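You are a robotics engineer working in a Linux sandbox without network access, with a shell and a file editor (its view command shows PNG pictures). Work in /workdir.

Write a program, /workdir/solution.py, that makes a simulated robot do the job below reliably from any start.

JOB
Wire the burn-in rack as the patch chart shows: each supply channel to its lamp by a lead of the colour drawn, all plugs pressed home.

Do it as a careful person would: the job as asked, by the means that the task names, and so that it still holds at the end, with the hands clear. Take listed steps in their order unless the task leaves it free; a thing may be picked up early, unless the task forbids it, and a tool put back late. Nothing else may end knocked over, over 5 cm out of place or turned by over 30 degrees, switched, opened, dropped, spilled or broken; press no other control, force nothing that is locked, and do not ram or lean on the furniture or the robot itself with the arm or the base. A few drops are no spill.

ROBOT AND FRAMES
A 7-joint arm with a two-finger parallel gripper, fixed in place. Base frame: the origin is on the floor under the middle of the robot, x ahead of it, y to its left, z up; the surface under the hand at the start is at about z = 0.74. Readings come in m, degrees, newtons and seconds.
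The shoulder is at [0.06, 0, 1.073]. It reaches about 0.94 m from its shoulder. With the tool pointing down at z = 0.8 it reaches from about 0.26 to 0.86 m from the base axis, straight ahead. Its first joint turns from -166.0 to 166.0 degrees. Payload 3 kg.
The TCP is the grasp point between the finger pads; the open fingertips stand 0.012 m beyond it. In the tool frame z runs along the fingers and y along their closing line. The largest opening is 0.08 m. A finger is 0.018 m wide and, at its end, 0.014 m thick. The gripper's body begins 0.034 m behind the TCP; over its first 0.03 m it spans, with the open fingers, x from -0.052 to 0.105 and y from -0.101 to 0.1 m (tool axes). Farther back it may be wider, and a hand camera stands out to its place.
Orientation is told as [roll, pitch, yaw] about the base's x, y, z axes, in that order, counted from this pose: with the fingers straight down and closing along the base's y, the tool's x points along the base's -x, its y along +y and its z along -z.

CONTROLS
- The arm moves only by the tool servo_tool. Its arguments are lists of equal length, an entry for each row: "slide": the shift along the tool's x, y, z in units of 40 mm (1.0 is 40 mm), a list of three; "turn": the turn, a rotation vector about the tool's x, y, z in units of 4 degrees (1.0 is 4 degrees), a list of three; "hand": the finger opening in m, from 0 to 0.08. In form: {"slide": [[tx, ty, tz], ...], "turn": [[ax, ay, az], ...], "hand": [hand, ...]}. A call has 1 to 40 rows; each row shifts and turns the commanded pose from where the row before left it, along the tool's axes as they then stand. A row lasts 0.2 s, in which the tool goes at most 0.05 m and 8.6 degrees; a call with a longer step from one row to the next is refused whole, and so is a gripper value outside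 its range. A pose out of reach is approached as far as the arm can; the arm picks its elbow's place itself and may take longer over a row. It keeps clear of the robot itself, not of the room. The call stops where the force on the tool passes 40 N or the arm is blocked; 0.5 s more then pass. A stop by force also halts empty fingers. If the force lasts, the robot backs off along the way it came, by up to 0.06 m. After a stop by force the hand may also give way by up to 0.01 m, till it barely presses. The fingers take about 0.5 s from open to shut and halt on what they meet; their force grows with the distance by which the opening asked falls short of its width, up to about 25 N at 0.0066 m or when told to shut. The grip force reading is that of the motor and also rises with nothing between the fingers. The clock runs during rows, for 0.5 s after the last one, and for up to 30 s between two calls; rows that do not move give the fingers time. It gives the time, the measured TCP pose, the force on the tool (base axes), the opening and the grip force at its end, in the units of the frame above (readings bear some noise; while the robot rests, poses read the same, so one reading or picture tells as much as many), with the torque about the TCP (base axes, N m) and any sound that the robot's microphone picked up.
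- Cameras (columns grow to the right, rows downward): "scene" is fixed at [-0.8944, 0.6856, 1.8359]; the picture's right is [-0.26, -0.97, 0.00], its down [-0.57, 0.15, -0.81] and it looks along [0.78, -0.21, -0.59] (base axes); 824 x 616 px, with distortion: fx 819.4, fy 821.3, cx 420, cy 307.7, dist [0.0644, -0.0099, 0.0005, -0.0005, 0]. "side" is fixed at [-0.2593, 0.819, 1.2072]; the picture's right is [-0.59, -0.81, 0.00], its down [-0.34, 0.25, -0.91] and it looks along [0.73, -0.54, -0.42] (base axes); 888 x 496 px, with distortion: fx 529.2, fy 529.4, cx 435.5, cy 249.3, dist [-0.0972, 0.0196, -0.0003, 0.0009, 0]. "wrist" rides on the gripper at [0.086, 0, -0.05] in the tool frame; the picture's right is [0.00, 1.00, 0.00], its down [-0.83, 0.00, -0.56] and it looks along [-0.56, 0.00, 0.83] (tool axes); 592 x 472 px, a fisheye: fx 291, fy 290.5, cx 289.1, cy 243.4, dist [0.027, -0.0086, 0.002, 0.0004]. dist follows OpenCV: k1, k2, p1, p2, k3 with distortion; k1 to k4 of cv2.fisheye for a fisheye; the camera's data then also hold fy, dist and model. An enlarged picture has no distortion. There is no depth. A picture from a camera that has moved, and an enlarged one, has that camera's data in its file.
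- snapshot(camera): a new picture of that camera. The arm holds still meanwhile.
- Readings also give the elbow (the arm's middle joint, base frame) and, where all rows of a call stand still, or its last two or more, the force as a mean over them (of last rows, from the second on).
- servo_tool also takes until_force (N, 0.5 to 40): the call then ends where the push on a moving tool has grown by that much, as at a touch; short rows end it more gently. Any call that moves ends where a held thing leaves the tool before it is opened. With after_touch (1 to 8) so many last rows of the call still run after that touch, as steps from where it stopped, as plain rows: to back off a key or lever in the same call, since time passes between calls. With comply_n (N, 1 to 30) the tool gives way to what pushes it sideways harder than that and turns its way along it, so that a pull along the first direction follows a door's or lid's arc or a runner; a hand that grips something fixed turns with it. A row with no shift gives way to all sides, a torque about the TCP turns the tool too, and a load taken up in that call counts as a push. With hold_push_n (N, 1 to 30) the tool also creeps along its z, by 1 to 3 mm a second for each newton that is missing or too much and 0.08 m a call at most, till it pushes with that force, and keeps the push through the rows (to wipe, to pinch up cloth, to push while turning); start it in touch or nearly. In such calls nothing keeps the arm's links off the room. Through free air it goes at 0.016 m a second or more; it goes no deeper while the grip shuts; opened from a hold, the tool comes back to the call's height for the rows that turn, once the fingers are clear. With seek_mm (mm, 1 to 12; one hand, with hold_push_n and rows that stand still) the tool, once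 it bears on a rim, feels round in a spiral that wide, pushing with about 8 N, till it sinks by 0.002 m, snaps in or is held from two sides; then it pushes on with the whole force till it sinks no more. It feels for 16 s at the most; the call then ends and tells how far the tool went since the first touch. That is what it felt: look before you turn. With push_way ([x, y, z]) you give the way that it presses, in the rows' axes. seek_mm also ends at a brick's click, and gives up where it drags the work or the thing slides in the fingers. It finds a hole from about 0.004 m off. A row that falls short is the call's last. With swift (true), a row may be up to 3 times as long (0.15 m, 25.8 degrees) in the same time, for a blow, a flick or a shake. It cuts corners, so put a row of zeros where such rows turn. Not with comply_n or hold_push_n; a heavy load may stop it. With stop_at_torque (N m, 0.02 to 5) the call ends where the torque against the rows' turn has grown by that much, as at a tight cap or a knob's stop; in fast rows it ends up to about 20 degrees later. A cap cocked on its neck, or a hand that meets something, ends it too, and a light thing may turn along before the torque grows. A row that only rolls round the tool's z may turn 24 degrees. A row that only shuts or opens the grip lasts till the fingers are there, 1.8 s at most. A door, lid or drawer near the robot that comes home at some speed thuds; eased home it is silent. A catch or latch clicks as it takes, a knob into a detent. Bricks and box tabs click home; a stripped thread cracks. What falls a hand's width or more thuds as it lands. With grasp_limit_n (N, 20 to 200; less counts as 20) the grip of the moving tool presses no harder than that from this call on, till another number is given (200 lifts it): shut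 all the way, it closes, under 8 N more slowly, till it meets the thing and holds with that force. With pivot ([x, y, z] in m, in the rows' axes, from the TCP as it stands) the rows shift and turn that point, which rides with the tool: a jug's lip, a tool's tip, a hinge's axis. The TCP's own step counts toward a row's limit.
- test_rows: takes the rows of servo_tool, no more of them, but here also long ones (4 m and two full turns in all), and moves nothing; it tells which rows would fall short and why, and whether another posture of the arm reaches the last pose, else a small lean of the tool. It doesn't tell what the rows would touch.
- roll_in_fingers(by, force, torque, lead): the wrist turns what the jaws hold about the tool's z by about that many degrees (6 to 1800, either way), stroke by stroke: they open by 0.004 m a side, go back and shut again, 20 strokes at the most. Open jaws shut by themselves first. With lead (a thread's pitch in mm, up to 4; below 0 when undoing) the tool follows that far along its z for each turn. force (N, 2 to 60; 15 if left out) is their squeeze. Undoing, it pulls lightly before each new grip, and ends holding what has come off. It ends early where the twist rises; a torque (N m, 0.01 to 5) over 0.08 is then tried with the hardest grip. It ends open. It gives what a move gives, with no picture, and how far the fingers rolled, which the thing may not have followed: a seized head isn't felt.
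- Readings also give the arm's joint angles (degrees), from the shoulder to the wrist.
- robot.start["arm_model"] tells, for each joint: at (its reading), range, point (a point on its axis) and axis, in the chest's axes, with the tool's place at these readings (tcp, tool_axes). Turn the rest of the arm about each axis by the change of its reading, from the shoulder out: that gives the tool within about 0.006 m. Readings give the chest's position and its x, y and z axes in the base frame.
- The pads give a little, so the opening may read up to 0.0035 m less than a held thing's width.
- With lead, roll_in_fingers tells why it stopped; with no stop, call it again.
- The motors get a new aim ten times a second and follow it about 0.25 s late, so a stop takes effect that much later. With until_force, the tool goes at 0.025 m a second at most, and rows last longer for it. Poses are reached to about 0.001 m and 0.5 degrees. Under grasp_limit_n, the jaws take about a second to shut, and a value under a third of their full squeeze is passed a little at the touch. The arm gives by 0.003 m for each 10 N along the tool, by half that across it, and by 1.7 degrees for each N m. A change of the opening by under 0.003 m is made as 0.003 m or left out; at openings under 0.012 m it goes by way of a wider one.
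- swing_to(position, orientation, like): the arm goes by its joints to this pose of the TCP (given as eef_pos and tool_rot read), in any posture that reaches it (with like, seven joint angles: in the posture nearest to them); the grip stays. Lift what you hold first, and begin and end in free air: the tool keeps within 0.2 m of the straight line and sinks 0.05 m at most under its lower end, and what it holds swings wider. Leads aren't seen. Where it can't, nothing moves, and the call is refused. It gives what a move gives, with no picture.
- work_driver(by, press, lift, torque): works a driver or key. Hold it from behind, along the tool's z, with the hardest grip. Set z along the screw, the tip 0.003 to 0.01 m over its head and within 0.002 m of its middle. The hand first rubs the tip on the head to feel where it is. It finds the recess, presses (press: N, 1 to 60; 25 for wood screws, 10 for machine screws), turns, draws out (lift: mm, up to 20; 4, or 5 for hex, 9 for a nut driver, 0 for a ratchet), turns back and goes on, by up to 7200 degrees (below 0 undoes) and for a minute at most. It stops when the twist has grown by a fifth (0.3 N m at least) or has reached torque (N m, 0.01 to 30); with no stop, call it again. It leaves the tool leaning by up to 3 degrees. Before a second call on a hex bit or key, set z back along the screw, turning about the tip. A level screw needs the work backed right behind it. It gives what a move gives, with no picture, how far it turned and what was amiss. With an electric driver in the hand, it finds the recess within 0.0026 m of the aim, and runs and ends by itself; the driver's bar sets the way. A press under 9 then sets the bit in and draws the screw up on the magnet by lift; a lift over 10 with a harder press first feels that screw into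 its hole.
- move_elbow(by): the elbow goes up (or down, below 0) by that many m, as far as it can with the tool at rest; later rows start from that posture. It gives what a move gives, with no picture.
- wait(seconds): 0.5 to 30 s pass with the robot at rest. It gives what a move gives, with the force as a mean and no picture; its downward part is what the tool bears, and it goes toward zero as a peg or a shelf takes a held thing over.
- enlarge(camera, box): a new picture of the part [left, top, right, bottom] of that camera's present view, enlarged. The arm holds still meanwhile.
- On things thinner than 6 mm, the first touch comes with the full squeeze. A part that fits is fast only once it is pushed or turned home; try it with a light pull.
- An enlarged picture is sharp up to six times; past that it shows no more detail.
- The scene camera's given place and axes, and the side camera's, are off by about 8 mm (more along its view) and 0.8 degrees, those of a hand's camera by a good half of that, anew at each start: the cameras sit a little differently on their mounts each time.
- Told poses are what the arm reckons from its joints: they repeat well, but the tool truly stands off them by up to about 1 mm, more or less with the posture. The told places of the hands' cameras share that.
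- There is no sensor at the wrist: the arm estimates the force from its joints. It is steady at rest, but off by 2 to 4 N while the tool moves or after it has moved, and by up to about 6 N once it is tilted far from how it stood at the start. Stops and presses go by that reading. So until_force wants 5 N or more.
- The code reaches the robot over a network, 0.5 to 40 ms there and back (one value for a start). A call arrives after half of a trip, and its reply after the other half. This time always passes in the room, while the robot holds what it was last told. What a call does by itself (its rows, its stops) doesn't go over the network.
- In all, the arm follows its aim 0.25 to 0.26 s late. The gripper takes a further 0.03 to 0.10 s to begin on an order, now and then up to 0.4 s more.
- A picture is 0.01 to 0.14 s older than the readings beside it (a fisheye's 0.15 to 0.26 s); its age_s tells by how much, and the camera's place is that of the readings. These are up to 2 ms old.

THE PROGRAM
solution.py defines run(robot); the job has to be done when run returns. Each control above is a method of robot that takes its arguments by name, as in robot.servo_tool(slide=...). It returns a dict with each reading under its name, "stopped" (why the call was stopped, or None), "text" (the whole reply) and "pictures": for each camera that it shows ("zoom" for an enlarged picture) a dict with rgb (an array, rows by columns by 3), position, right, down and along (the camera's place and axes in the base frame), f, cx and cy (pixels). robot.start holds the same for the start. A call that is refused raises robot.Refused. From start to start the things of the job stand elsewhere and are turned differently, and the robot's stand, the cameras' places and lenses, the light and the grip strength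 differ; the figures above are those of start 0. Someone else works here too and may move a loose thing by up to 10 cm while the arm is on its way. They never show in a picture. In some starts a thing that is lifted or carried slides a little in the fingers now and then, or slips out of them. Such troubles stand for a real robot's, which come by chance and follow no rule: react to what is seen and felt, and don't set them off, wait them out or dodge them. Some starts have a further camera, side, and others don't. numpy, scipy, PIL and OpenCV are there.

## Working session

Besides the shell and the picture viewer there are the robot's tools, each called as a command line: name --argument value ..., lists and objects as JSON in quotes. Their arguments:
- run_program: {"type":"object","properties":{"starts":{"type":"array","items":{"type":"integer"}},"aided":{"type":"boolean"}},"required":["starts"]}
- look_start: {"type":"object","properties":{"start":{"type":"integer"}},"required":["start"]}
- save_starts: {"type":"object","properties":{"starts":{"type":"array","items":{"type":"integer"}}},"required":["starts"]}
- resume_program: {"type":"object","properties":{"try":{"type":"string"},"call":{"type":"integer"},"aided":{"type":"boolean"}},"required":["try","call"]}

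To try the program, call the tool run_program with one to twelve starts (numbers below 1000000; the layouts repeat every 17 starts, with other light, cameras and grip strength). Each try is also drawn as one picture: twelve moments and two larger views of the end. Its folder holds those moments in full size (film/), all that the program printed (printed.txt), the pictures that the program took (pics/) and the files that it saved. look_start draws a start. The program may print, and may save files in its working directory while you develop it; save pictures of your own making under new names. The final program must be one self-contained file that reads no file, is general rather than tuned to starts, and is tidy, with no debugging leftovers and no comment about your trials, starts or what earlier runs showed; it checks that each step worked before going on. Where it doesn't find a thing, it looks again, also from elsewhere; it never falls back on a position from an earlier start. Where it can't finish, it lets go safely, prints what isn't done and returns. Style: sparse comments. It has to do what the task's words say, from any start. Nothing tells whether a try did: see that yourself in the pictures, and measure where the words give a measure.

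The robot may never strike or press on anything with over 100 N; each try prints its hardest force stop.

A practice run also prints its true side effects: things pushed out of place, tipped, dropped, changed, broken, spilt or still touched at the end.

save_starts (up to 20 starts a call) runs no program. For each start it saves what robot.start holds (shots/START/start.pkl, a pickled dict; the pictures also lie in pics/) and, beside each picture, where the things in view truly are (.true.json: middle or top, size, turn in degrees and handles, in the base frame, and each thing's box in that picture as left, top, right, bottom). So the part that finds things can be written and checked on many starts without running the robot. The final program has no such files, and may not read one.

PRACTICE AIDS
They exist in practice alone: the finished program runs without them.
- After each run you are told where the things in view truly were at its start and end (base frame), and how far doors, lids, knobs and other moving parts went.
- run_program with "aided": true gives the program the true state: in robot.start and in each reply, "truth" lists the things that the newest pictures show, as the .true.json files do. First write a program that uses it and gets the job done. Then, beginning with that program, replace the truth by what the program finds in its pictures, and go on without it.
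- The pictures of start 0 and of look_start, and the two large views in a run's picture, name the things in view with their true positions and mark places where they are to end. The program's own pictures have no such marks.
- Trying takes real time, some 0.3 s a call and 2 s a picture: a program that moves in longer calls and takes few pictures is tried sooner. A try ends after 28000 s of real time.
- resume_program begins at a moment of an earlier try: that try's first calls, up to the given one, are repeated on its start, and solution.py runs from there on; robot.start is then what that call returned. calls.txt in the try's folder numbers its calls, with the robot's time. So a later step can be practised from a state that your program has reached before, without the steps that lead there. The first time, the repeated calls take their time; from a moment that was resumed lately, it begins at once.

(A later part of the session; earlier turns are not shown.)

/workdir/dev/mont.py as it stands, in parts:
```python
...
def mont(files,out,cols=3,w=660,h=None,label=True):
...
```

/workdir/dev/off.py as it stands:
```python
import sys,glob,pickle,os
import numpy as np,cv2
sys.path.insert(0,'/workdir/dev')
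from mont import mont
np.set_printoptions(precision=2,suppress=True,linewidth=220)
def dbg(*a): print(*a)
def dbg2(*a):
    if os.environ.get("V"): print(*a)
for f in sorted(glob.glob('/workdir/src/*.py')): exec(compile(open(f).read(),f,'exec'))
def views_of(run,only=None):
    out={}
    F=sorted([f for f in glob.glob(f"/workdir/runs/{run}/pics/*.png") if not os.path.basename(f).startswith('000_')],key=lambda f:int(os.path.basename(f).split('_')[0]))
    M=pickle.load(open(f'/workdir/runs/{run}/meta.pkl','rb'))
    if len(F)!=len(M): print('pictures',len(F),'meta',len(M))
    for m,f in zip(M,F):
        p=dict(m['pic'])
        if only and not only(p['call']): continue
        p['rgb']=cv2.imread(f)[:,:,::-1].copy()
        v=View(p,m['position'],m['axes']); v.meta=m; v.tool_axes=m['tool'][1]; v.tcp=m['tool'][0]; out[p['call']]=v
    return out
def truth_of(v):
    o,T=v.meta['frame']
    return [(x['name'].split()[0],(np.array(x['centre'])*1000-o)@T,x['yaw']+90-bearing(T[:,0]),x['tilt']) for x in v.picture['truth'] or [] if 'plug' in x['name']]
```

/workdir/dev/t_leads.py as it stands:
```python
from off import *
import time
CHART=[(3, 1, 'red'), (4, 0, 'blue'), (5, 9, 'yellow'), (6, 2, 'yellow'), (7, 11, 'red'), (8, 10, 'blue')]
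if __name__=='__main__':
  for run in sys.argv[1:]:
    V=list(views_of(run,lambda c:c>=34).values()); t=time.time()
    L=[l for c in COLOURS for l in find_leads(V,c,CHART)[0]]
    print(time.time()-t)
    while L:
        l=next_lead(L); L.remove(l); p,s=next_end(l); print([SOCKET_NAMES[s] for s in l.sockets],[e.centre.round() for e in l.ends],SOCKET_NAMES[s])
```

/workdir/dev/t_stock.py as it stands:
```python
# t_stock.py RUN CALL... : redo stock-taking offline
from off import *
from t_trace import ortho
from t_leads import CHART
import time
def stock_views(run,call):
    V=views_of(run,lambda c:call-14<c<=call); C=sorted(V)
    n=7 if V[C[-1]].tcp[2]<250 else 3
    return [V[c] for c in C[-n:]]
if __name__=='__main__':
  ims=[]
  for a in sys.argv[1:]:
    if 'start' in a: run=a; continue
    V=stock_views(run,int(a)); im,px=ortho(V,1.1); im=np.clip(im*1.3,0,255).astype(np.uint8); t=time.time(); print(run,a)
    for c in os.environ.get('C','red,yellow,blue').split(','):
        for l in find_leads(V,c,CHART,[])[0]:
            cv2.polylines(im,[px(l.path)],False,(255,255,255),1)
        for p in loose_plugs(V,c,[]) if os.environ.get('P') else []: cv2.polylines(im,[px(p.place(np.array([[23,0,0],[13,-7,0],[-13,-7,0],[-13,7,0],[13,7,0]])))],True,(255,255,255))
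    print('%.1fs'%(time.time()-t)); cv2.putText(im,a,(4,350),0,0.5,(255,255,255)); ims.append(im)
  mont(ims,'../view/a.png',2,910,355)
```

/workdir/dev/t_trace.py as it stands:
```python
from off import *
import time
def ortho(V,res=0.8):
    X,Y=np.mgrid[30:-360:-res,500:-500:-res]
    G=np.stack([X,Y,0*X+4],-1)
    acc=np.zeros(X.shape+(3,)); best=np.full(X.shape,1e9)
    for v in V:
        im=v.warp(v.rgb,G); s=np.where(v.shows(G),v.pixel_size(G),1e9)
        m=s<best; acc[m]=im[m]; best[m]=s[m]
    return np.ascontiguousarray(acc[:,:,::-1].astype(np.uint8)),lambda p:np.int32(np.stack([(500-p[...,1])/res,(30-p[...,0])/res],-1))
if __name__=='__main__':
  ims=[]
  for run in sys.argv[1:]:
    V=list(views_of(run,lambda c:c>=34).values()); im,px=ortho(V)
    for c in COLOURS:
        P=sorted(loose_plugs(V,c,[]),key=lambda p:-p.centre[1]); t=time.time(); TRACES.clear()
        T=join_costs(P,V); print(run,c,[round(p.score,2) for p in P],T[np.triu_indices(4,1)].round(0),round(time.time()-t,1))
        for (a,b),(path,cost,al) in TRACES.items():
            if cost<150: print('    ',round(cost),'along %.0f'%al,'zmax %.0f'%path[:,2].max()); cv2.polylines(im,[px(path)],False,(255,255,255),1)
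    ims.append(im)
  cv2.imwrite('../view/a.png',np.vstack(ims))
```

```bash
cd /workdir; cat runs/008_start5/log.txt | grep -v '^  #' | cut -c1-200; echo; grep -v '^  #' runs/008_start3/log.txt | grep -v '^STOCK' | cut -c1-170 | grep -n -v "^   \(red\|yellow\|blue\)" 
```

```text
survey [ -1.34  -0.37   9.54   0.08   0.21  -0.21 -12.56   2.11   0.71   0.27] [2 6 7 6 7 8 7 7 6 7 5 2] 0.3891546993257919
signs [0.99 0.97 0.97 0.98 0.95 0.99] [0.3  0.47 0.56 0.15 0.65 0.69]
signs [0.76 0.61 0.91 0.93 0.51 0.83] [0.59 0.27 0.47 0.61 0.51 0.51]
signs [0.99 0.98 0.98 0.99 0.96 0.98] [0.28 0.49 0.55 0.18 0.68 0.65]
signs [0.81 0.61 0.9  0.93 0.53 0.83] [0.63 0.27 0.47 0.6  0.53 0.56]
signs [0.99 0.99 0.97 0.98 0.96 0.99] [0.3  0.51 0.54 0.18 0.69 0.64]
signs [0.82 0.61 0.95 0.93 0.52 0.87] [0.58 0.26 0.51 0.57 0.52 0.56]
signs [1.   0.98 0.96 0.98 0.95 0.99] [0.33 0.49 0.55 0.16 0.65 0.68]
signs [0.73 0.66 0.9  0.93 0.57 0.87] [0.55 0.25 0.46 0.56 0.57 0.56]
survey [ 0.16 -0.04 -0.    0.01  0.    0.   -0.96  0.3   0.53 -0.  ] [2 6 7 6 7 7 7 7 6 7 6 2] 0.3918001630947128
signs [1.   0.98 0.99 0.98 0.93 0.95] [0.28 0.54 0.5  0.2  0.58 0.61]
signs [0.78 0.67 0.92 0.95 0.58 0.87] [0.61 0.26 0.46 0.54 0.58 0.54]
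signs [0.99 0.98 0.97 0.98 0.97 0.98] [0.3  0.51 0.51 0.2  0.59 0.63]
signs [0.78 0.66 0.94 0.94 0.62 0.85] [0.57 0.25 0.48 0.61 0.62 0.54]
signs [0.99 0.99 0.99 0.98 0.96 0.98] [0.31 0.52 0.52 0.22 0.57 0.62]
signs [0.8  0.66 0.91 0.95 0.56 0.84] [0.57 0.24 0.43 0.58 0.56 0.52]
signs [1.   0.98 0.98 0.98 0.95 0.96] [0.3  0.52 0.5  0.23 0.66 0.61]
signs [0.8  0.66 0.92 0.96 0.6  0.86] [0.59 0.27 0.44 0.57 0.6  0.56]
survey [-0.17 -0.03 -0.13 -0.01  0.   -0.02 -0.39  0.56  0.72 -0.02] [2 6 7 6 7 7 7 7 6 7 6 2] 0.2230163684355861
signs [0.98 0.97 0.98 0.99 0.97 0.98] [0.35 0.49 0.57 0.12 0.7  0.64]
signs [0.79 0.62 0.96 0.91 0.5  0.85] [0.59 0.31 0.5  0.58 0.5  0.58]
signs [0.99 0.97 0.98 0.98 0.97 0.99] [0.35 0.51 0.52 0.17 0.64 0.59]
signs [0.74 0.66 0.93 0.92 0.57 0.88] [0.58 0.28 0.44 0.59 0.57 0.57]
signs [0.99 0.96 0.97 0.99 0.93 0.99] [0.36 0.49 0.57 0.12 0.73 0.62]
signs [0.81 0.63 0.95 0.91 0.51 0.85] [0.6  0.31 0.49 0.56 0.51 0.57]
signs [0.98 0.96 0.97 0.98 0.98 0.99] [0.33 0.49 0.57 0.14 0.65 0.63]
signs [0.8  0.68 0.92 0.93 0.55 0.88] [0.6  0.3  0.45 0.5  0.55 0.59]
survey [ 0.23  0.14  0.17 -0.   -0.02  0.01 -0.75  0.25  0.64  0.04] [2 6 7 6 7 7 7 7 6 7 6 2] 0.28880922709785317
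signs [0.99 0.96 0.96 0.99 0.93 0.98] [0.32 0.46 0.56 0.17 0.66 0.56]
signs [0.75 0.66 0.9  0.96 0.66 0.82] [0.54 0.25 0.46 0.51 0.58 0.46]
signs [1.   1.   0.91 0.98 0.91 0.99] [0.34 0.51 0.57 0.19 0.72 0.59]
signs [0.78 0.69 0.88 0.94 0.62 0.82] [0.54 0.27 0.48 0.59 0.51 0.49]
signs [0.99 0.99 0.95 0.99 0.96 0.99] [0.32 0.48 0.54 0.18 0.67 0.58]
signs [0.78 0.65 0.9  0.96 0.62 0.86] [0.54 0.24 0.51 0.51 0.57 0.5 ]
signs [1.   0.99 0.94 0.99 0.95 0.98] [0.34 0.47 0.57 0.19 0.67 0.56]
signs [0.82 0.65 0.87 0.95 0.61 0.84] [0.6  0.26 0.53 0.57 0.55 0.5 ]

1:survey [-3.9  -2.84  0.86  0.02 -0.21 -0.32  5.24 -2.39  0.54  0.46] [2 5 7 6 7 7 7 7 6 7 5 2] 0.319955786302766
2:signs [0.99 0.98 0.99 0.99 0.93 0.98] [0.29 0.54 0.5  0.12 0.69 0.72]
3:signs [0.98 1.   0.93 0.95 0.99 0.98] [ 0.65 -0.    0.69  0.63  0.71  0.75]
7:CONNECT red [-59.96 338.46   7.41] 1 try 1
8:  inspect 36 [-60.05 339.02   7.26] yaw 12 pitch 0 [0.36, 0.81, 0.89, 0.92] TRUTH off [ 0.5 -0.3  0.8] yaw -0 tilt 90
9:  grasp [-62.99 338.4   15.73] slide [0. 0. 0.] cost 0.0 clutter 1046
10:   held [-1.06 -0.    8.33] -> [-0.7   0.05  7.53] pitch -0.1 -> -0.4 [0.87] TRUTH off [-0.1 -0.7  1.2] yaw 0 tilt 89
11:   depth 4.2 F [-10.4    1.76   3.5 ]
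12:  OUTCOME home
16:CONNECT red [-72.41 398.11   6.99] B try 1
17:  inspect 64 [-72.08 398.67   6.76] yaw 45 pitch 2 [0.49, 0.85, 0.82, 0.88] TRUTH off [ 1.2 -0.   0.3] yaw 0 tilt 90
18:  grasp [-74.18 396.54  15.5 ] slide [0. 0. 0.] cost 6.0 clutter 114
19:   held [-0.09  0.    9.32] -> [-0.62  0.17  7.65] pitch -0.2 -> -0.4 [0.87] TRUTH off [-0.7 -0.4  1.3] yaw -0 tilt 90
20:   depth 3.8 F [-9.47 -0.72  0.3 ]
21:  OUTCOME home
25:CONNECT blue [-93.93 179.43   6.91] 2 try 1
26:  inspect 92 [-93.96 179.98   7.27] yaw 28 pitch 1 [0.93, 0.94, 0.9, 0.91] TRUTH off [ 0.4 -0.9  0.8] yaw 0 tilt 90
27:  grasp [-96.6  178.56  15.72] slide [0. 0. 0.] cost 0.0 clutter 2757
28:   held [-0.87 -0.    8.5 ] -> [-0.8  -0.    8.14] pitch -0.1 -> -1.4 [0.85] TRUTH off [ 0.6 -0.3  0.9] yaw -0 tilt 89
29:   depth 4.2 F [-8.13  0.63  1.3 ]
30:  OUTCOME home
37:CONNECT blue [-124.89  233.42    7.12] A try 1
38:  inspect 134 [-124.58  233.91    6.87] yaw 30 pitch 1 [0.6, 0.88, 0.67, 0.93] TRUTH off [ 0.9 -0.7  0.4] yaw -0 tilt 90
39:  grasp [-127.18  232.43   15.5 ] slide [-28.01  20.87  13.79] cost 10.0 clutter 612
40:   held [-0.59  0.    9.98] -> [-0.66  0.11  8.97] pitch -0.0 -> -1.1 [0.9] TRUTH off [ 0.  -0.6  1.2] yaw -0 tilt 89
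41:   depth 3.7 F [-8.2  -2.55  1.1 ]
42:  OUTCOME home
49:CONNECT yellow [-109.71   11.1     7.07] 4 try 1
50:  inspect 178 [-109.5    11.24    7.07] yaw -32 pitch 1 [0.84, 0.89, 0.88, 0.89] TRUTH off [ 0.9 -0.6  0.6] yaw -1 tilt 90
51:  grasp [-112.05   12.83   15.51] slide [0. 0. 0.] cost 0.0 clutter 2574
52:   held [-0.88 -0.    9.35] -> [-0.46  0.23  8.44] pitch -0.2 -> -0.4 [0.82] TRUTH off [ 0.3 -0.1  1.3] yaw -0 tilt 89
53:   depth 4.2 F [-11.24   1.76   2.8 ]
54:  OUTCOME home
61:CONNECT yellow [-101.61  101.38    8.14] C try 1
62:  inspect 220 [-101.39  101.45    7.52] yaw -77 pitch -2 [0.91, 0.85, 0.92, 0.83] TRUTH off [ 0.7 -0.9  0.1] yaw -0 tilt 87
63:  grasp [-102.06  104.37   19.92] slide [-14.38  -7.02   9.71] cost 17.1 clutter 2171
70:CONNECT yellow [-72.06 116.92   7.9 ] C try 2
71:  inspect 256 [-71.43 116.87   7.26] yaw -51 pitch -1 [0.87, 0.73, 0.59, 0.91] TRUTH off [ 0.2 -0.4 -0.2] yaw -1 tilt 86
72:  grasp [-73.31 119.2   15.83] slide [0. 0. 0.] cost inf clutter 2452
73:  ASIDE [-35.2   36.92   7.11] yaw -43 slide [11.06 22.42 11.5 ] cost 18.1 to [-130.     86.92    7.  ]
80:CONNECT yellow [-62.04 121.27   8.7 ] C try 3
81:  inspect 292 [-62.04 121.8    9.21] yaw -34 pitch -9 [0.84, 0.91, 0.41, 0.25] TRUTH off [ 0.4 -0.4  0.7] yaw -0 tilt 80
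82:  grasp [-64.49 123.46  18.2 ] slide [0. 0. 0.] cost inf clutter 2256
83:  ASIDE [-30.79  20.04  10.68] yaw -31 slide [12.47 20.5  11.5 ] cost 16.0 to [-130.     76.27    7.  ]
90:CONNECT yellow [-87.34 169.6    7.35] C try 4
91:  inspect 329 [-87.53 170.11   7.32] yaw 6 pitch 0 [0.91, 0.9, 0.74, 0.91] TRUTH off [ 0.4 -0.2  0.9] yaw 0 tilt 89
92:  grasp [-90.51 169.79  15.8 ] slide [0. 0. 0.] cost 0.0 clutter 2252
93:   held [-0.83  0.    8.84] -> [-0.44  0.1   8.34] pitch -0.1 -> 0.2 [0.86] TRUTH off [-0.  -0.4  1.2] yaw -1 tilt 89
94:   depth 3.9 F [-8.56 -0.5   3.2 ]
95:  OUTCOME home
102:CONNECT blue [-27.01  84.     9.1 ] 2 try 2
103:  inspect 371 [-27.56  84.63   8.73] yaw -7 pitch -4 [0.89, 0.94, 0.85, 0.93] TRUTH off [ 0.2 -0.2  1.3] yaw -0 tilt 84
104:  grasp [-30.53  85.01  21.25] slide [-11.54 -25.28   9.33] cost 25.1 clutter 1264
111:CONNECT blue [-24.41  82.88   8.1 ] 2 try 3
112:  inspect 406 [-24.76  83.31   8.16] yaw -10 pitch -0 [0.89, 0.92, 0.85, 0.92] TRUTH off [ 0.9 -0.8  1.7] yaw -1 tilt 88
113:  grasp [-27.71  83.82  20.47] slide [ -5.64 -24.36   9.99] cost 24.0 clutter 1241
114:  ASIDE [-36.41   6.99   6.12] yaw 8 slide [  2.16 -15.85  11.5 ] cost 17.3 to [-100.    127.88    7.  ]
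121:CONNECT blue [-100.69   97.51    8.65] 2 try 4
122:  inspect 443 [-100.89   97.73    9.29] yaw 20 pitch 0 [0.88, 0.94, 0.86, 0.94] TRUTH off [0.4 0.3 0.8] yaw 0 tilt 90
123:  grasp [-103.7    96.68   17.76] slide [0. 0. 0.] cost 0.0 clutter 2216
124:   held [-0.58  0.    8.09] -> [-0.05  0.27  8.7 ] pitch -0.1 -> 2.4 [0.78] TRUTH off [ 0.  -0.3  1. ] yaw -1 tilt 92
125:   depth 3.7 F [-8.7   0.35  3.  ]
126:  OUTCOME home
133:CONNECT yellow [-118.56 -123.58    7.08] D try 1
134:  inspect 485 [-118.65 -123.37    7.51] yaw -12 pitch 1 [0.84, 0.83, 0.78, 0.81] TRUTH off [ 0.9 -0.2  1.1] yaw -1 tilt 90
135:  grasp [-121.59 -122.77   19.74] slide [-34.29   7.01   0.  ] cost 9.3 clutter 2883
136:   held [ 0.38  0.   13.23] -> [-0.17  0.34 13.16] pitch -0.2 -> -1.3 [0.94] TRUTH off [0.8 0.2 0.7] yaw -1 tilt 88
137:   depth 4.2 F [-10.96   1.05   0.5 ]
138:  OUTCOME home
145:CONNECT yellow [-104.18  -63.2     6.97] 3 try 1
146:  inspect 528 [-104.12  -62.7     7.16] yaw 11 pitch 1 [0.94, 0.84, 0.9, 0.85] TRUTH off [-0.1 -0.3  0.7] yaw 0 tilt 90
147:  grasp [-107.06  -63.29   15.61] slide [0. 0. 0.] cost 0.0 clutter 1210
148:   held [-0.59  0.    9.58] -> [-0.62  0.04  8.5 ] pitch 0.1 -> 1.7 [0.82] TRUTH off [ 0.8 -0.   1.4] yaw 1 tilt 89
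149:   depth 4.4 F [-9.27  2.47  1.9 ]
150:  OUTCOME home
157:CONNECT blue [-170.24 -289.96    6.88] 6 try 1
158:  inspect 570 [-170.01 -289.58    7.34] yaw 9 pitch 1 [0.94, 0.92, 0.91, 0.93] 
159:  grasp [-172.97 -290.06   15.8 ] slide [0. 0. 0.] cost 0.0 clutter 2032
160:   held [-0.29  0.    8.27] -> [-0.42  0.1   7.22] pitch -0.1 -> -0.2 [0.85] 
161:   depth 4.1 F [-8.56  3.17  2.1 ]
162:  OUTCOME home
169:CONNECT blue [-156.52 -351.9     7.81] E try 1
170:  inspect 612 [-155.98 -351.97    6.99] yaw -60 pitch 1 [0.92, 0.95, 0.37, 0.92] 
171:  grasp [-157.46 -349.36   15.5 ] slide [0. 0. 0.] cost 0.0 clutter 91
172:   held [-0.86 -0.    8.65] -> [-0.5   0.15  7.53] pitch 0.0 -> 0.9 [0.82] 
173:   depth 4.0 F [-9.97  4.45  1.5 ]
174:  OUTCOME home
181:CONNECT red [ -45.2  -174.04    8.45] 5 try 1
182:  inspect 654 [ -44.79 -174.09    7.59] yaw -40 pitch 2 [0.83, 0.78, 0.88, 0.88] TRUTH off [-0.3 -0.1  1.1] yaw -1 tilt 90
183:  grasp [ -47.08 -172.16   15.97] slide [0. 0. 0.] cost inf clutter 3004
184:  ASIDE [-41.56  29.53   6.11] yaw -26 slide [0. 0. 0.] cost 8.0 to [-100.    -69.04    7.  ]
191:CONNECT blue [-118.25  -16.43    7.02] 6 try 2
192:  inspect 689 [-118.44  -15.82    7.2 ] yaw 57 pitch 1 [0.91, 0.9, 0.58, 0.87] 
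193:  grasp [-120.06  -18.34   15.64] slide [ 16.43 -18.85  13.99] cost 9.4 clutter 2556
194:   held [-0.85  0.    8.89] -> [-0.81  0.02  7.6 ] pitch 0.2 -> -0.2 [0.81] 
195:   depth 3.8 F [-9.48  2.25  3.7 ]
196:  OUTCOME home
203:CONNECT red [-99.48 -68.47   7.13] 5 try 2
204:  inspect 733 [-99.59 -68.12   7.  ] yaw 1 pitch 2 [0.9, 0.85, 0.81, 0.88] TRUTH off [ 0.2 -0.1  0.5] yaw -0 tilt 90
205:  grasp [-102.59  -68.15   15.5 ] slide [0. 0. 0.] cost 0.0 clutter 3730
206:   held [-0.24  0.    8.87] -> [ 0.14 -0.08  8.19] pitch -0.0 -> -1.7 [0.81] TRUTH off [-0.2 -0.3  0.7] yaw 0 tilt 88
207:   depth 3.8 F [-9.48  5.22  0.9 ]
208:  OUTCOME home
215:CONNECT red [ -84.31 -222.23    7.61] F try 1
216:  inspect 776 [ -83.74 -222.34    7.12] yaw -40 pitch 2 [0.84, 0.81, 0.84, 0.87] TRUTH off [ 0.3 -0.2  0.7] yaw -1 tilt 90
217:  grasp [ -86.05 -220.43   15.54] slide [0. 0. 0.] cost 0.0 clutter 2356
218:   held [-0.07 -0.    8.27] -> [0.41 0.12 7.68] pitch 0.0 -> -1.4 [0.85] TRUTH off [-0.6  0.3  0.9] yaw -0 tilt 88
219:   depth 3.1 F [-13.09   4.3    1.5 ]
220:  OUTCOME home
```

```bash
cd /workdir; ls runs/008_start5/pics | head -60; grep -v '^  #' runs/008_start4/log.txt | cut -c1-170 | tail -32
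```

```text
000_scene.json
000_scene.png
000_side.json
000_side.png
000_wrist.json
000_wrist.png
002_wrist.json
002_wrist.png
004_wrist.json
004_wrist.png
007_wrist.json
007_wrist.png
009_wrist.json
009_wrist.png
012_wrist.json
012_wrist.png
014_wrist.json
014_wrist.png
017_wrist.json
017_wrist.png
019_wrist.json
019_wrist.png
021_wrist.json
021_wrist.png
024_wrist.json
024_wrist.png
027_zoom.json
027_zoom.png
029_zoom.json
029_zoom.png
031_zoom.json
031_zoom.png
034_zoom.json
034_zoom.png
036_wrist.json
036_wrist.png
038_wrist.json
038_wrist.png
041_wrist.json
041_wrist.png
043_wrist.json
043_wrist.png
046_wrist.json
046_wrist.png
048_wrist.json
048_wrist.png
051_wrist.json
051_wrist.png
053_wrist.json
053_wrist.png
055_wrist.json
055_wrist.png
058_wrist.json
058_wrist.png
061_zoom.json
061_zoom.png
063_zoom.json
063_zoom.png
065_zoom.json
065_zoom.png
STOCK 383 elbow [0.3181, -0.1889, 1.1398] [129.3, -81.4, -76.2, 100.8, -76.7, 116.6, 8.1]
   red ['B-0.7 0.88', '1-0.9 0.88', '5-0.6 0.89', 'F-0.6 0.88'] [-43, 616, 616]
   yellow ['C-1.4 0.78', '3-1.0 0.80', '4-0.8 0.85', 'D-1.4 0.77'] [-50, 42, 342]
   blue ['2-0.7 0.88', '6-0.4 0.87', 'E-0.6 0.82'] [-10, 303, 307]
STOCK 397 elbow [0.2978, 0.0168, 1.296] [163.8, -45.9, -87.4, 131.6, -39.0, 71.8, 57.4]
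   red ['B-0.3 0.92', '1+0.1 0.84', '5-0.6 0.91', 'F-0.3 0.91'] [-48, 616, 616]
   yellow ['C-1.0 0.83', '3-0.3 0.83', '4-0.5 0.84', 'D-0.8 0.82'] [-55, 38, 342]
   blue ['2-0.5 0.90', '6-0.3 0.82', 'E-0.1 0.90'] [-21, 303, 307]
STOCK 411 elbow [0.266, -0.1882, 1.242] [120.8, -54.6, -102.1, 100.3, -59.1, 89.0, -12.1]
   red ['B-0.2 0.93', '1-0.2 0.86', '5-0.5 0.91', 'F-0.4 0.92'] [-49, 616, 616]
   yellow ['C-1.2 0.83', '3-0.5 0.88', '4-0.3 0.83', 'D-0.8 0.80'] [-57, 36, 341]
   blue ['2-0.3 0.90', '6-0.3 0.91', 'E-0.0 0.90'] [-20, 303, 307]
PRESS C [-14.24 195.    41.97]
STOCK 427 elbow [0.2989, -0.182, 1.2] [126.9, -67.5, -85.1, 101.5, -66.0, 105.0, 4.6]
   red ['B-0.7 0.89', '1-0.7 0.89', '5-0.5 0.90', 'F-0.6 0.89'] [-41, 616, 616]
   yellow ['C-0.8 0.86', '3-0.6 0.86', '4-0.8 0.83', 'D-1.3 0.79'] [-52, 41, 342]
   blue ['2-0.5 0.87', '6-0.3 0.88', 'E-0.3 0.86', '-89,303,7/5 0.42'] [57, 615, 615]
CONNECT blue [-89.16 303.06   7.4 ] A try 2
  inspect 435 [-89.45 303.01   8.82] yaw 4 pitch -14 [0.56, 0.72, 0.64, 0.75] TRUTH off [ 1.7  1.5 -2.7] yaw -8 tilt 61
  grasp [-92.36 302.81  18.03] slide [0. 0. 0.] cost 0.0 clutter 2572
STOCK 445 elbow [0.3161, -0.189, 1.1452] [128.9, -80.2, -77.1, 101.0, -75.8, 115.3, 7.7]
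   red ['B-0.4 0.87', '1-0.5 0.87', '5-0.4 0.87', 'F-0.6 0.88'] [-45, 616, 616]
   yellow ['C-0.7 0.86', '3-0.6 0.83', '4-0.7 0.84', 'D-1.2 0.78'] [-51, 42, 342]
   blue ['2-0.4 0.86', '6-0.3 0.87', 'E-0.3 0.87'] [-11, 303, 307]
STOCK 459 elbow [0.299, 0.0161, 1.295] [163.7, -46.1, -87.3, 131.6, -39.0, 71.7, 57.0]
   red ['B-0.2 0.91', '1-0.3 0.84', '5-0.6 0.89', 'F-0.3 0.91'] [-49, 616, 616]
   yellow ['C-0.5 0.85', '3-0.5 0.85', '4-0.5 0.86', 'D-1.0 0.82'] [-56, 37, 340]
   blue ['2-0.5 0.90', '6-0.4 0.82', 'E-0.1 0.91'] [-21, 303, 307]
STOCK 473 elbow [0.266, -0.188, 1.243] [120.9, -54.4, -102.3, 100.3, -59.0, 88.7, -12.3]
   red ['B-0.3 0.88', '1-0.2 0.84', '5-0.5 0.89', 'F-0.3 0.91'] [-50, 616, 616]
   yellow ['C-0.5 0.84', '3-0.4 0.86', '4-0.4 0.84', 'D-0.8 0.82'] [-56, 37, 340]
   blue ['2-0.3 0.90', '6-0.1 0.84', 'E-0.2 0.89'] [-20, 303, 307]
```

```bash
cd /workdir; cat dev/t_chart.py; cat dev/mont.py; python - <<'EOF'
import cv2,sys
sys.path.insert(0,'dev')
from mont import mont
P='runs/008_start5/pics/'
ims=[cv2.imread(P+n+'.png') for n in ('027_zoom','009_wrist','017_wrist','012_wrist')]
print([i.shape for i in ims])
mont(ims,'view/a.png',2,740,590)
EOF
```

```text
from off import *
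import off
def survey_views(V):
    W=list(V.values()); o,T=W[-1].meta['frame']; err=W[-1].meta['err']; out=[]
    for v in W[1:10]:
        o0,T0=v.meta['frame']; v=remounted(v,err); out.append(View(v.picture,(o0+T0@v.position-o)@T,T.T@T0@v.axes))
    return out
if __name__=='__main__':
  P=[]; g0=off.glyph
  def g(p):
    r=g0(p); P.append(cv2.cvtColor(np.clip(p*(1 if r is not None else .5),0,255).astype(np.uint8),cv2.COLOR_GRAY2BGR)); return r
  off.glyph=g
  for run in sys.argv[1:]:
    V=views_of(run,lambda c:c<24); L=socket_labels(survey_views(V)); print([l is None for l in L])
    z=[v for v in V.values() if not v.fisheye][0]; print(chart_rows(z,L))
  mont(P[:96],'../view/a.png',16,100,100)
import sys,cv2,numpy as np
def mont(files,out,cols=3,w=660,h=None,label=True):
    ims=[]
    for f in files:
        im=cv2.imread(f) if isinstance(f,str) else f
        hh=h or int(w*0.8)
        s=min(w/im.shape[1],hh/im.shape[0])
        r=cv2.resize(im,None,fx=s,fy=s,interpolation=cv2.INTER_AREA if s<1 else cv2.INTER_CUBIC)
        c=np.zeros((hh,w,3),np.uint8); c[:min(hh,r.shape[0]),:min(w,r.shape[1])]=r[:hh,:w]
        if label and isinstance(f,str): cv2.putText(c,f.split('/')[-1],(4,16),0,0.5,(0,255,0),1)
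        ims.append(c)
    while len(ims)%cols: ims.append(np.zeros_like(ims[0]))
    cv2.imwrite(out,np.vstack([np.hstack(ims[i:i+cols]) for i in range(0,len(ims),cols)]))
if __name__=='__main__':
    mont(sys.argv[4:],sys.argv[1],int(sys.argv[2]),int(sys.argv[3]))
[(592, 592, 3), (472, 592, 3), (472, 592, 3), (472, 592, 3)]
```

View /workdir/view/a.png

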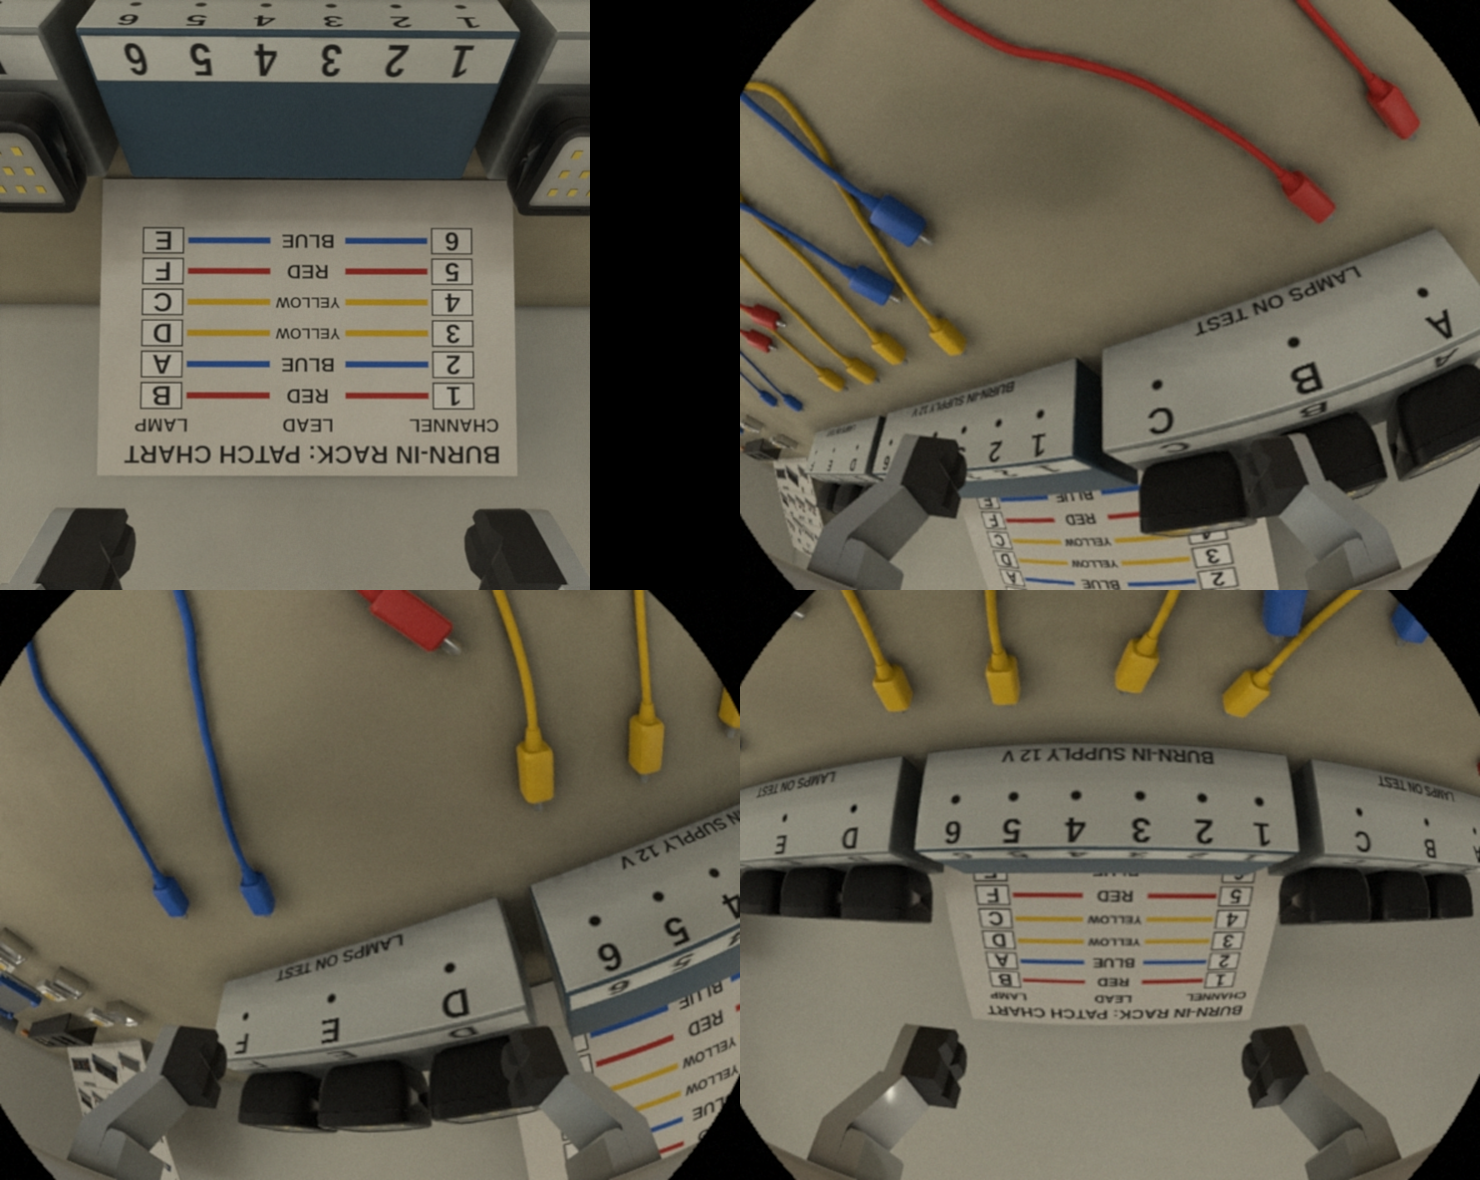

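```bash
cd /workdir/dev; sed -i 's/c:c<24/c:c<29/' t_chart.py; python t_chart.py 008_start5 2>&1 | tail -5
```

```text
[False, False, False, False, False, False, False, False, False, False, False, False]
signs [0.99 0.97 0.97 0.98 0.95 0.99] [0.3  0.47 0.56 0.15 0.65 0.69]
signs [0.76 0.61 0.91 0.93 0.51 0.83] [0.59 0.27 0.47 0.61 0.51 0.51]
None
```

View /workdir/view/a.png

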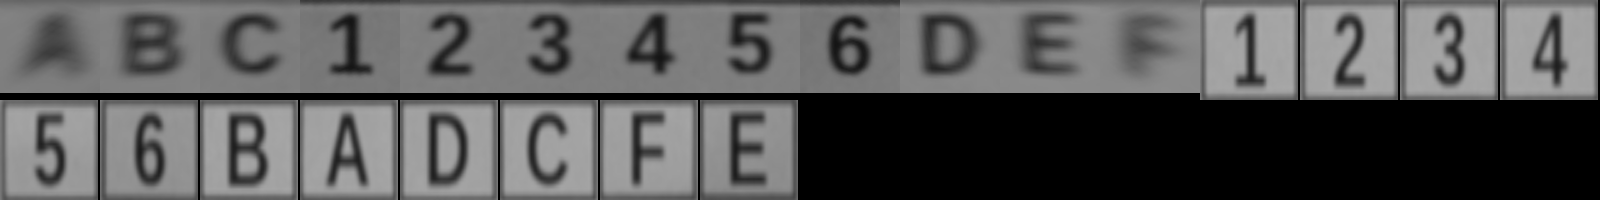

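```bash
cd /workdir; grep -n "STOCK\|^   blue\|^   red" runs/008_start3/log.txt | cut -c1-190 | awk 'NR>24 && NR<62'; n=$(grep -n 'inspect 329' runs/008_start3/log.txt | cut -d: -f1); sed -n "$n,$((n+22))p" runs/008_start3/log.txt | cut -c1-170
```

```text
203:STOCK 212 elbow [0.2302, 0.2129, 1.2519] [68.1, 50.9, -71.7, 98.3, 37.9, 78.2, -58.2]
204:   red ['1-0.0 0.80', '-83,-222,7/-39 0.83', '-44,-174,7/-39 0.82'] [7, 306, 307]
206:   blue ['A+0.2 0.87', '2-0.3 0.88', '-170,-289,7/9 0.88', '-159,-351,6/8 0.88'] [19, 622, 622]
225:STOCK 234 elbow [0.1889, 0.2211, 1.2759] [77.4, 45.4, -71.1, 93.8, 33.5, 84.4, -44.7]
226:   red ['1-0.5 0.87', '-44,-174,6/-38 0.78', '-84,-222,6/-39 0.78'] [14, 306, 307]
228:   blue ['A-0.0 0.82', '2-0.5 0.85', '-170,-290,6/8 0.87', '-159,-351,6/8 0.85'] [54, 622, 622]
236:STOCK 248 elbow [-0.033, 0.231, 1.284] [129.7, 42.6, -67.4, 102.0, 44.2, 81.0, 3.1]
237:   red ['1+0.0 0.82', '-84,-222,7/-39 0.83', '-44,-174,7/-39 0.78'] [7, 306, 307]
239:   blue ['A+0.2 0.84', '2+0.0 0.87', '-170,-289,7/9 0.88', '-160,-351,7/8 0.87'] [42, 622, 622]
259:STOCK 270 elbow [0.189, 0.2172, 1.28] [77.0, 44.0, -69.9, 94.3, 32.3, 83.6, -44.2]
260:   red ['1-0.5 0.87', '-84,-222,7/-39 0.81', '-44,-175,7/-38 0.77'] [15, 306, 307]
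262:   blue ['A+0.1 0.83', '2-0.3 0.86', '-169,-290,6/8 0.88', '-159,-351,7/8 0.84'] [3, 622, 622]
270:STOCK 284 elbow [-0.0289, 0.2288, 1.288] [129.1, 41.4, -66.2, 102.2, 42.8, 80.0, 3.9]
271:   red ['1-0.1 0.81', '-83,-222,7/-39 0.83', '-44,-174,7/-38 0.80'] [8, 306, 307]
273:   blue ['A+0.1 0.86', '2-0.3 0.90', '-170,-289,7/9 0.87', '-160,-351,6/8 0.86'] [-11, 622, 622]
294:STOCK 307 elbow [0.1902, 0.2161, 1.281] [76.9, 43.8, -69.8, 94.3, 32.1, 83.7, -43.9]
295:   red ['1-1.7 0.85', '-84,-222,7/-40 0.81', '-44,-174,7/-38 0.78'] [14, 306, 307]
297:   blue ['A-0.6 0.62', '-170,-290,6/8 0.87', '-159,-351,6/7 0.85', '-28,85,9/-15 0.73'] [49, 623, 623]
305:STOCK 321 elbow [-0.0272, 0.2269, 1.291] [128.9, 40.6, -65.6, 102.4, 42.2, 79.7, 4.2]
306:   red ['1-0.7 0.76', '-84,-222,7/-39 0.80', '-44,-174,7/-39 0.80'] [8, 306, 307]
308:   blue ['A-0.3 0.74', '-170,-289,6/9 0.87', '-160,-351,6/8 0.87', '-27,85,9/-14 0.74'] [54, 623, 623]
335:STOCK 349 elbow [0.1901, 0.214, 1.283] [76.6, 43.4, -69.1, 94.1, 31.6, 83.5, -43.5]
336:   red ['1-1.6 0.85', '-84,-222,7/-39 0.80', '-44,-175,7/-38 0.77'] [14, 306, 307]
338:   blue ['A-0.4 0.59', '-169,-290,6/8 0.88', '-159,-351,6/8 0.84', '-26,83,8/-7 0.80'] [31, 623, 623]
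346:STOCK 363 elbow [-0.025, 0.2269, 1.2921] [128.6, 40.2, -65.1, 102.6, 41.7, 79.4, 4.2]
347:   red ['1-0.9 0.79', '-44,-174,7/-39 0.81', '-83,-222,7/-39 0.79'] [7, 306, 307]
349:   blue ['A-0.4 0.71', '-170,-289,7/9 0.87', '-27,84,9/-7 0.86', '-160,-351,6/8 0.85'] [31, 623, 623]
367:STOCK 384 elbow [0.1911, 0.2121, 1.2841] [76.2, 42.9, -68.5, 94.0, 30.9, 83.5, -43.2]
368:   red ['1-2.5 0.74', '-84,-222,7/-39 0.82', '-44,-174,7/-39 0.79'] [15, 306, 307]
370:   blue ['A-0.4 0.64', '-169,-290,6/8 0.88', '-159,-351,6/8 0.85', '-24,82,8/-10 0.82'] [28, 623, 623]
378:STOCK 398 elbow [-0.0221, 0.2261, 1.2939] [127.9, 39.4, -64.0, 102.5, 40.8, 78.8, 4.7]
379:   red ['1-1.9 0.68', '-84,-222,7/-39 0.81', '-44,-174,7/-39 0.80'] [6, 306, 307]
381:   blue ['A-0.5 0.67', '-170,-289,7/8 0.87', '-160,-350,7/8 0.87', '-24,82,8/-10 0.82'] [39, 623, 623]
402:STOCK 421 elbow [0.1909, 0.211, 1.2851] [76.2, 42.5, -68.1, 94.4, 30.5, 82.9, -43.0]
403:   red ['1-2.6 0.69', '-44,-174,7/-39 0.81', '-84,-222,7/-39 0.80'] [15, 306, 307]
405:   blue ['A-0.7 0.69', '-169,-289,6/8 0.88', '-159,-351,6/8 0.84', '-100,97,8/20 0.81'] [50, 622, 623]
413:STOCK 435 elbow [-0.02, 0.2259, 1.2952] [127.5, 39.1, -63.5, 102.4, 40.5, 78.7, 5.2]
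  inspect 329 [-87.53 170.11   7.32] yaw 6 pitch 0 [0.91, 0.9, 0.74, 0.91] TRUTH off [ 0.4 -0.2  0.9] yaw 0 tilt 89
  grasp [-90.51 169.79  15.8 ] slide [0. 0. 0.] cost 0.0 clutter 2252
  #330 t=566/927 to [-104.8  168.2   72. ] err [0.3 0.2 0.2] yaw 6 F [-1.  1.  1.] gap 26.1  
  #331 t=570/928 to [-90.5 169.8  15.8] err [ 0.1 -0.3 -0.1] yaw 6 F [ 0.  1. -1.] gap 26.1  
  #332 t=571/930 to [-90.5 169.6  15.7] err [-0.  -0.1 -0.1] yaw 6 F [ 0.  1. -1.] gap 13.2  
  #333 t=573/933 to [-90.5 169.8  72. ] err [-0.2  0.4 -0. ] yaw 6 F [-0. -0. -2.] gap 13.2  
  #334 t=575/937 to [-38. 195.  72.] err [0.3 0.7 0.3] yaw 0 F [-3. -0. -1.] gap 13.2  
  #335 t=577/940 to [-38.  195.   50.4] err [-0.2  0.3  0.3] yaw 0 F [ 0. -1. -1.] gap 13.2  
   held [-0.83  0.    8.84] -> [-0.44  0.1   8.34] pitch -0.1 -> 0.2 [0.86] TRUTH off [-0.  -0.4  1.2] yaw -1 tilt 89
  #337 t=578/944 to [-28.4 195.   50. ] err [-0.2 -0.3 -0.2] yaw -0 F [-2. -2. -0.] gap 13.2  
  #338 t=580/948 to [-19.4 195.   50. ] err [-2.1  0.7  1. ] yaw -0 F [-9. -1.  3.] gap 13.2  
   depth 3.9 F [-8.56 -0.5   3.2 ]
  #339 t=582/951 to [ -9.9 195.   50. ] err [-6.   0.5  1.1] yaw -0 F [-20.  -0.   3.] gap 13.2 snap 
  #340 t=584/952 to [-14.1 195.   50. ] err [-1.8  0.5  1.1] yaw -0 F [-9. -0.  1.] gap 13.2  
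  OUTCOME home
  #341 t=586/953 to [-14.1 195.   50. ] err [-1.9  0.5  1. ] yaw -0 F [-1.  0. -0.] gap 21.1  
  #342 t=587/954 to [-21.2 195.4  82. ] err [ 1.6 -0.7 -0.4] yaw -0 F [-1. -0. -0.] gap 21.1  
  #343 t=588/955 to [-70.  194.7 150. ] err [ 0.3 -0.5 -0.2] yaw -0 F [-1.  0. -1.] gap 21.1  
  #344 t=590/955 to [-130  220  270] err [ 0.1 -0.3 -0.3] yaw 0 F [-1. -1. -2.] gap 21.1  
  #346 t=592/959 to [-130    0  270] err [ 0.8 -0.9 -0.2] yaw 0 F [-0. -1.  0.] gap 21.1  
  #348 t=594/961 to [-130 -220  270] err [0.6 0.  0.1] yaw 0 F [-3.  0.  0.] gap 21.1  
STOCK 349 elbow [0.1901, 0.214, 1.283] [76.6, 43.4, -69.1, 94.1, 31.6, 83.5, -43.5]
   red ['1-1.6 0.85', '-84,-222,7/-39 0.80', '-44,-175,7/-38 0.77'] [14, 306, 307]
```

```bash
cd /workdir; sed -n '150,202p;272,294p' runs/008_start3/log.txt | cut -c1-170 | grep -v "270\] err\|210\] err\|220\] err\|200\] err"; cd dev; python t_stock.py 008_start3 77 120 164 284 307 349 2>&1 | grep -v "^ " 
```

```text
STOCK 156 elbow [0.1871, 0.2231, 1.275] [78.1, 45.9, -72.0, 94.0, 34.0, 84.7, -45.0]
   red ['1-0.8 0.85', '-84,-222,7/-40 0.82', '-45,-174,7/-38 0.81'] [15, 306, 307]
   yellow ['-104,100,7/-70 0.86', '-106,-63,7/-11 0.85', '-110,11,7/-32 0.85', '-118,-123,7/-12 0.83'] [48, 606, 606]
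   blue ['A-0.1 0.85', '2-0.6 0.86', '-170,-290,6/8 0.87', '-160,-351,6/8 0.84'] [55, 622, 622]
STOCK 170 elbow [-0.036, 0.2318, 1.2811] [130.2, 43.5, -68.4, 101.8, 45.0, 81.7, 2.7]
   red ['1+0.0 0.79', '-84,-222,7/-39 0.84', '-44,-174,7/-39 0.82'] [7, 306, 307]
   yellow ['-106,-63,6/-12 0.86', '-109,11,7/-31 0.86', '-104,100,7/-70 0.83', '-118,-123,7/-11 0.82'] [33, 606, 606]
   blue ['A+0.3 0.87', '2+0.3 0.88', '-160,-351,7/8 0.86', '-170,-289,7/8 0.86'] [43, 622, 622]
CONNECT yellow [-109.71   11.1     7.07] 4 try 1
  #171 t=294/502 to [ -9.7  11.1 170. ] err [ 0.4  0.4 -0. ] yaw 0 F [-0. -1. -1.] gap 21.1  
  #173 t=296/505 to [-74.7  81.1 140. ] err [ 0.8  0.  -0. ] yaw -0 F [-1. -1. -0.] gap 21.1  
  #175 t=298/508 to [-74.7 -58.9 140. ] err [ 0.1 -0.3  0.2] yaw -0 F [ 0. -1.  0.] gap 21.1  
  #177 t=299/510 to [-109.7   11.1   80. ] err [ 0.3  0.5 -0.1] yaw 0 F [-1. -0. -0.] gap 21.1  
  inspect 178 [-109.5    11.24    7.07] yaw -32 pitch 1 [0.84, 0.89, 0.88, 0.89] TRUTH off [ 0.9 -0.6  0.6] yaw -1 tilt 90
  grasp [-112.05   12.83   15.51] slide [0. 0. 0.] cost 0.0 clutter 2574
  #179 t=302/514 to [-124.8   20.9   72. ] err [-0.1  0.1 -0.7] yaw -32 F [-0. -0.  1.] gap 26.1  
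  #180 t=305/516 to [-112.    12.8   15.5] err [-0.2  0.3  0.3] yaw -32 F [-0. -1.  0.] gap 26.1  
  #181 t=307/518 to [-112.1   13.    15.7] err [-0.1  0.1  0.2] yaw -32 F [-0. -1.  1.] gap 13.2  
  #182 t=309/520 to [-112.    12.8   72. ] err [ 0.3  0.2 -0.1] yaw -32 F [ 0. -0. -1.] gap 13.2  
  #183 t=312/528 to [-38.1 -21.   72. ] err [ 0.5 -0.4 -0.1] yaw -0 F [-1.  1. -1.] gap 13.2  
  #184 t=313/531 to [-38.1 -21.   50.9] err [0.5 0.1 0. ] yaw -0 F [ 0. -0.  1.] gap 13.2  
   held [-0.88 -0.    9.35] -> [-0.46  0.23  8.44] pitch -0.2 -> -0.4 [0.82] TRUTH off [ 0.3 -0.1  1.3] yaw -0 tilt 89
  #186 t=315/534 to [-28.5 -21.   50.1] err [-0.6 -0.4  0.1] yaw -0 F [-3. -0. -1.] gap 13.2  
  #187 t=316/537 to [-19.5 -21.   50.1] err [-1.8  0.3  1. ] yaw 0 F [-11.   2.   3.] gap 13.2  
   depth 4.2 F [-11.24   1.76   2.8 ]
  #188 t=319/540 to [-10.  -21.   50.1] err [-6.1  0.4  1. ] yaw 0 F [-21.   4.   5.] gap 13.2 snap 
  #189 t=320/542 to [-14.5 -21.   50.1] err [-1.7  0.4  0.9] yaw 0 F [-8.  4.  2.] gap 13.2  
  OUTCOME home
  #190 t=322/543 to [-14.5 -21.   50.1] err [-1.7  0.4  0.9] yaw -0 F [-1.  1. -1.] gap 21.1  
  #191 t=323/544 to [-21.6 -20.5  82. ] err [ 1.8 -0.4 -0.5] yaw -0 F [-1.  1. -1.] gap 21.1  
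  #192 t=324/545 to [-70.  -20.9 150. ] err [ 0.5 -0.8 -0.5] yaw -0 F [-1. -1.  1.] gap 21.1  
STOCK 198 elbow [0.005, 0.251, 1.2749] [120.5, 46.6, -75.6, 96.0, 44.4, 90.2, -8.7]
   red ['1-0.7 0.86', '-84,-222,7/-39 0.81', '-44,-174,7/-38 0.80'] [13, 306, 307]
   yellow ['4-0.8 0.82', '-106,-62,7/-11 0.85', '-101,101,8/-77 0.83', '-118,-123,7/-12 0.79'] [28, 606, 607]
   blue ['A+0.1 0.82', '2-0.4 0.86', '-169,-289,7/8 0.86', '-159,-350,6/8 0.85'] [31, 622, 622]
   yellow ['4-0.5 0.81', '-106,-63,6/-11 0.86', '-118,-123,7/-12 0.81', '-62,121,8/-33 0.56'] [17, 607, 607]
   blue ['A+0.1 0.86', '2-0.3 0.90', '-170,-289,7/9 0.87', '-160,-351,6/8 0.86'] [-11, 622, 622]
CONNECT yellow [-62.04 121.27   8.7 ] C try 3
  #285 t=493/790 to [ 10.  121.3 170. ] err [-0.3 -0.7 -0.4] yaw -0 F [-1. -0.  0.] gap 15.8  
  #287 t=494/793 to [-30.  191.3 140. ] err [-0.2 -0.2  0.1] yaw -0 F [-0.  1. -0.] gap 15.8  
  #289 t=496/797 to [-30.   51.3 140. ] err [0.3 0.3 1.1] yaw -0 F [-2. -0.  0.] gap 15.8  
  #291 t=498/800 to [-62.  121.3  80. ] err [-0.1  0.  -0.1] yaw 0 F [-0. -1.  0.] gap 15.8  
  inspect 292 [-62.04 121.8    9.21] yaw -34 pitch -9 [0.84, 0.91, 0.41, 0.25] TRUTH off [ 0.4 -0.4  0.7] yaw -0 tilt 80
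  grasp [-64.49 123.46  18.2 ] slide [0. 0. 0.] cost inf clutter 2256
  ASIDE [-30.79  20.04  10.68] yaw -31 slide [12.47 20.5  11.5 ] cost 16.0 to [-130.     76.27    7.  ]
  #293 t=501/805 to [-80.4 162.3  72. ] err [-0.1  0.  -0.6] yaw -31 F [-1.  1.  0.] gap 26.1  
  #294 t=504/808 to [-80.4 162.3  31.4] err [-0.  -0.3 -0. ] yaw -31 F [-2. -1.  0.] gap 26.1  
  #295 t=506/814 to [-92.8 141.8  31.4] err [-0.1 -0.3 -0.3] yaw -31 F [-0. -0.  1.] gap 25.7  
  #296 t=507/819 to [-92.8 141.8  19.9] err [ 0.   0.1 -0.3] yaw -31 F [ 0. -1.  1.] gap 26.1  
  #297 t=509/823 to [-92.8 141.9  19.7] err [ 0.   0.  -0.2] yaw -31 F [-0. -1.  1.] gap 3.3  
  #298 t=513/835 to [-166.7   75.6   21.9] err [29.2 24.1  8.4] yaw -9 F [3. 1. 1.] gap 3.0  FAILED stopped in row 17: the force on the tool changed by as much as was ask
  #299 t=515/842 to [-137.5   99.7   30.3] err [1.2 0.6 0.2] yaw -9 F [-0.  1. -0.] gap 15.8  
  #300 t=517/847 to [-136.4  100.4   82. ] err [ 1.2 -0.2 -1.1] yaw -9 F [11.  3. -1.] gap 15.8  
  #301 t=518/850 to [-135.2  100.2  150. ] err [-1.6  1.4 -2.8] yaw 0 F [ 4.  4. -6.] gap 15.5 pop 
STOCK 307 elbow [0.1902, 0.2161, 1.281] [76.9, 43.8, -69.8, 94.3, 32.1, 83.7, -43.9]
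008_start3 77
1.2s
008_start3 120
13.6s
008_start3 164
11.8s
008_start3 284
11.2s
008_start3 307
5.4s
008_start3 349
7.9s
```

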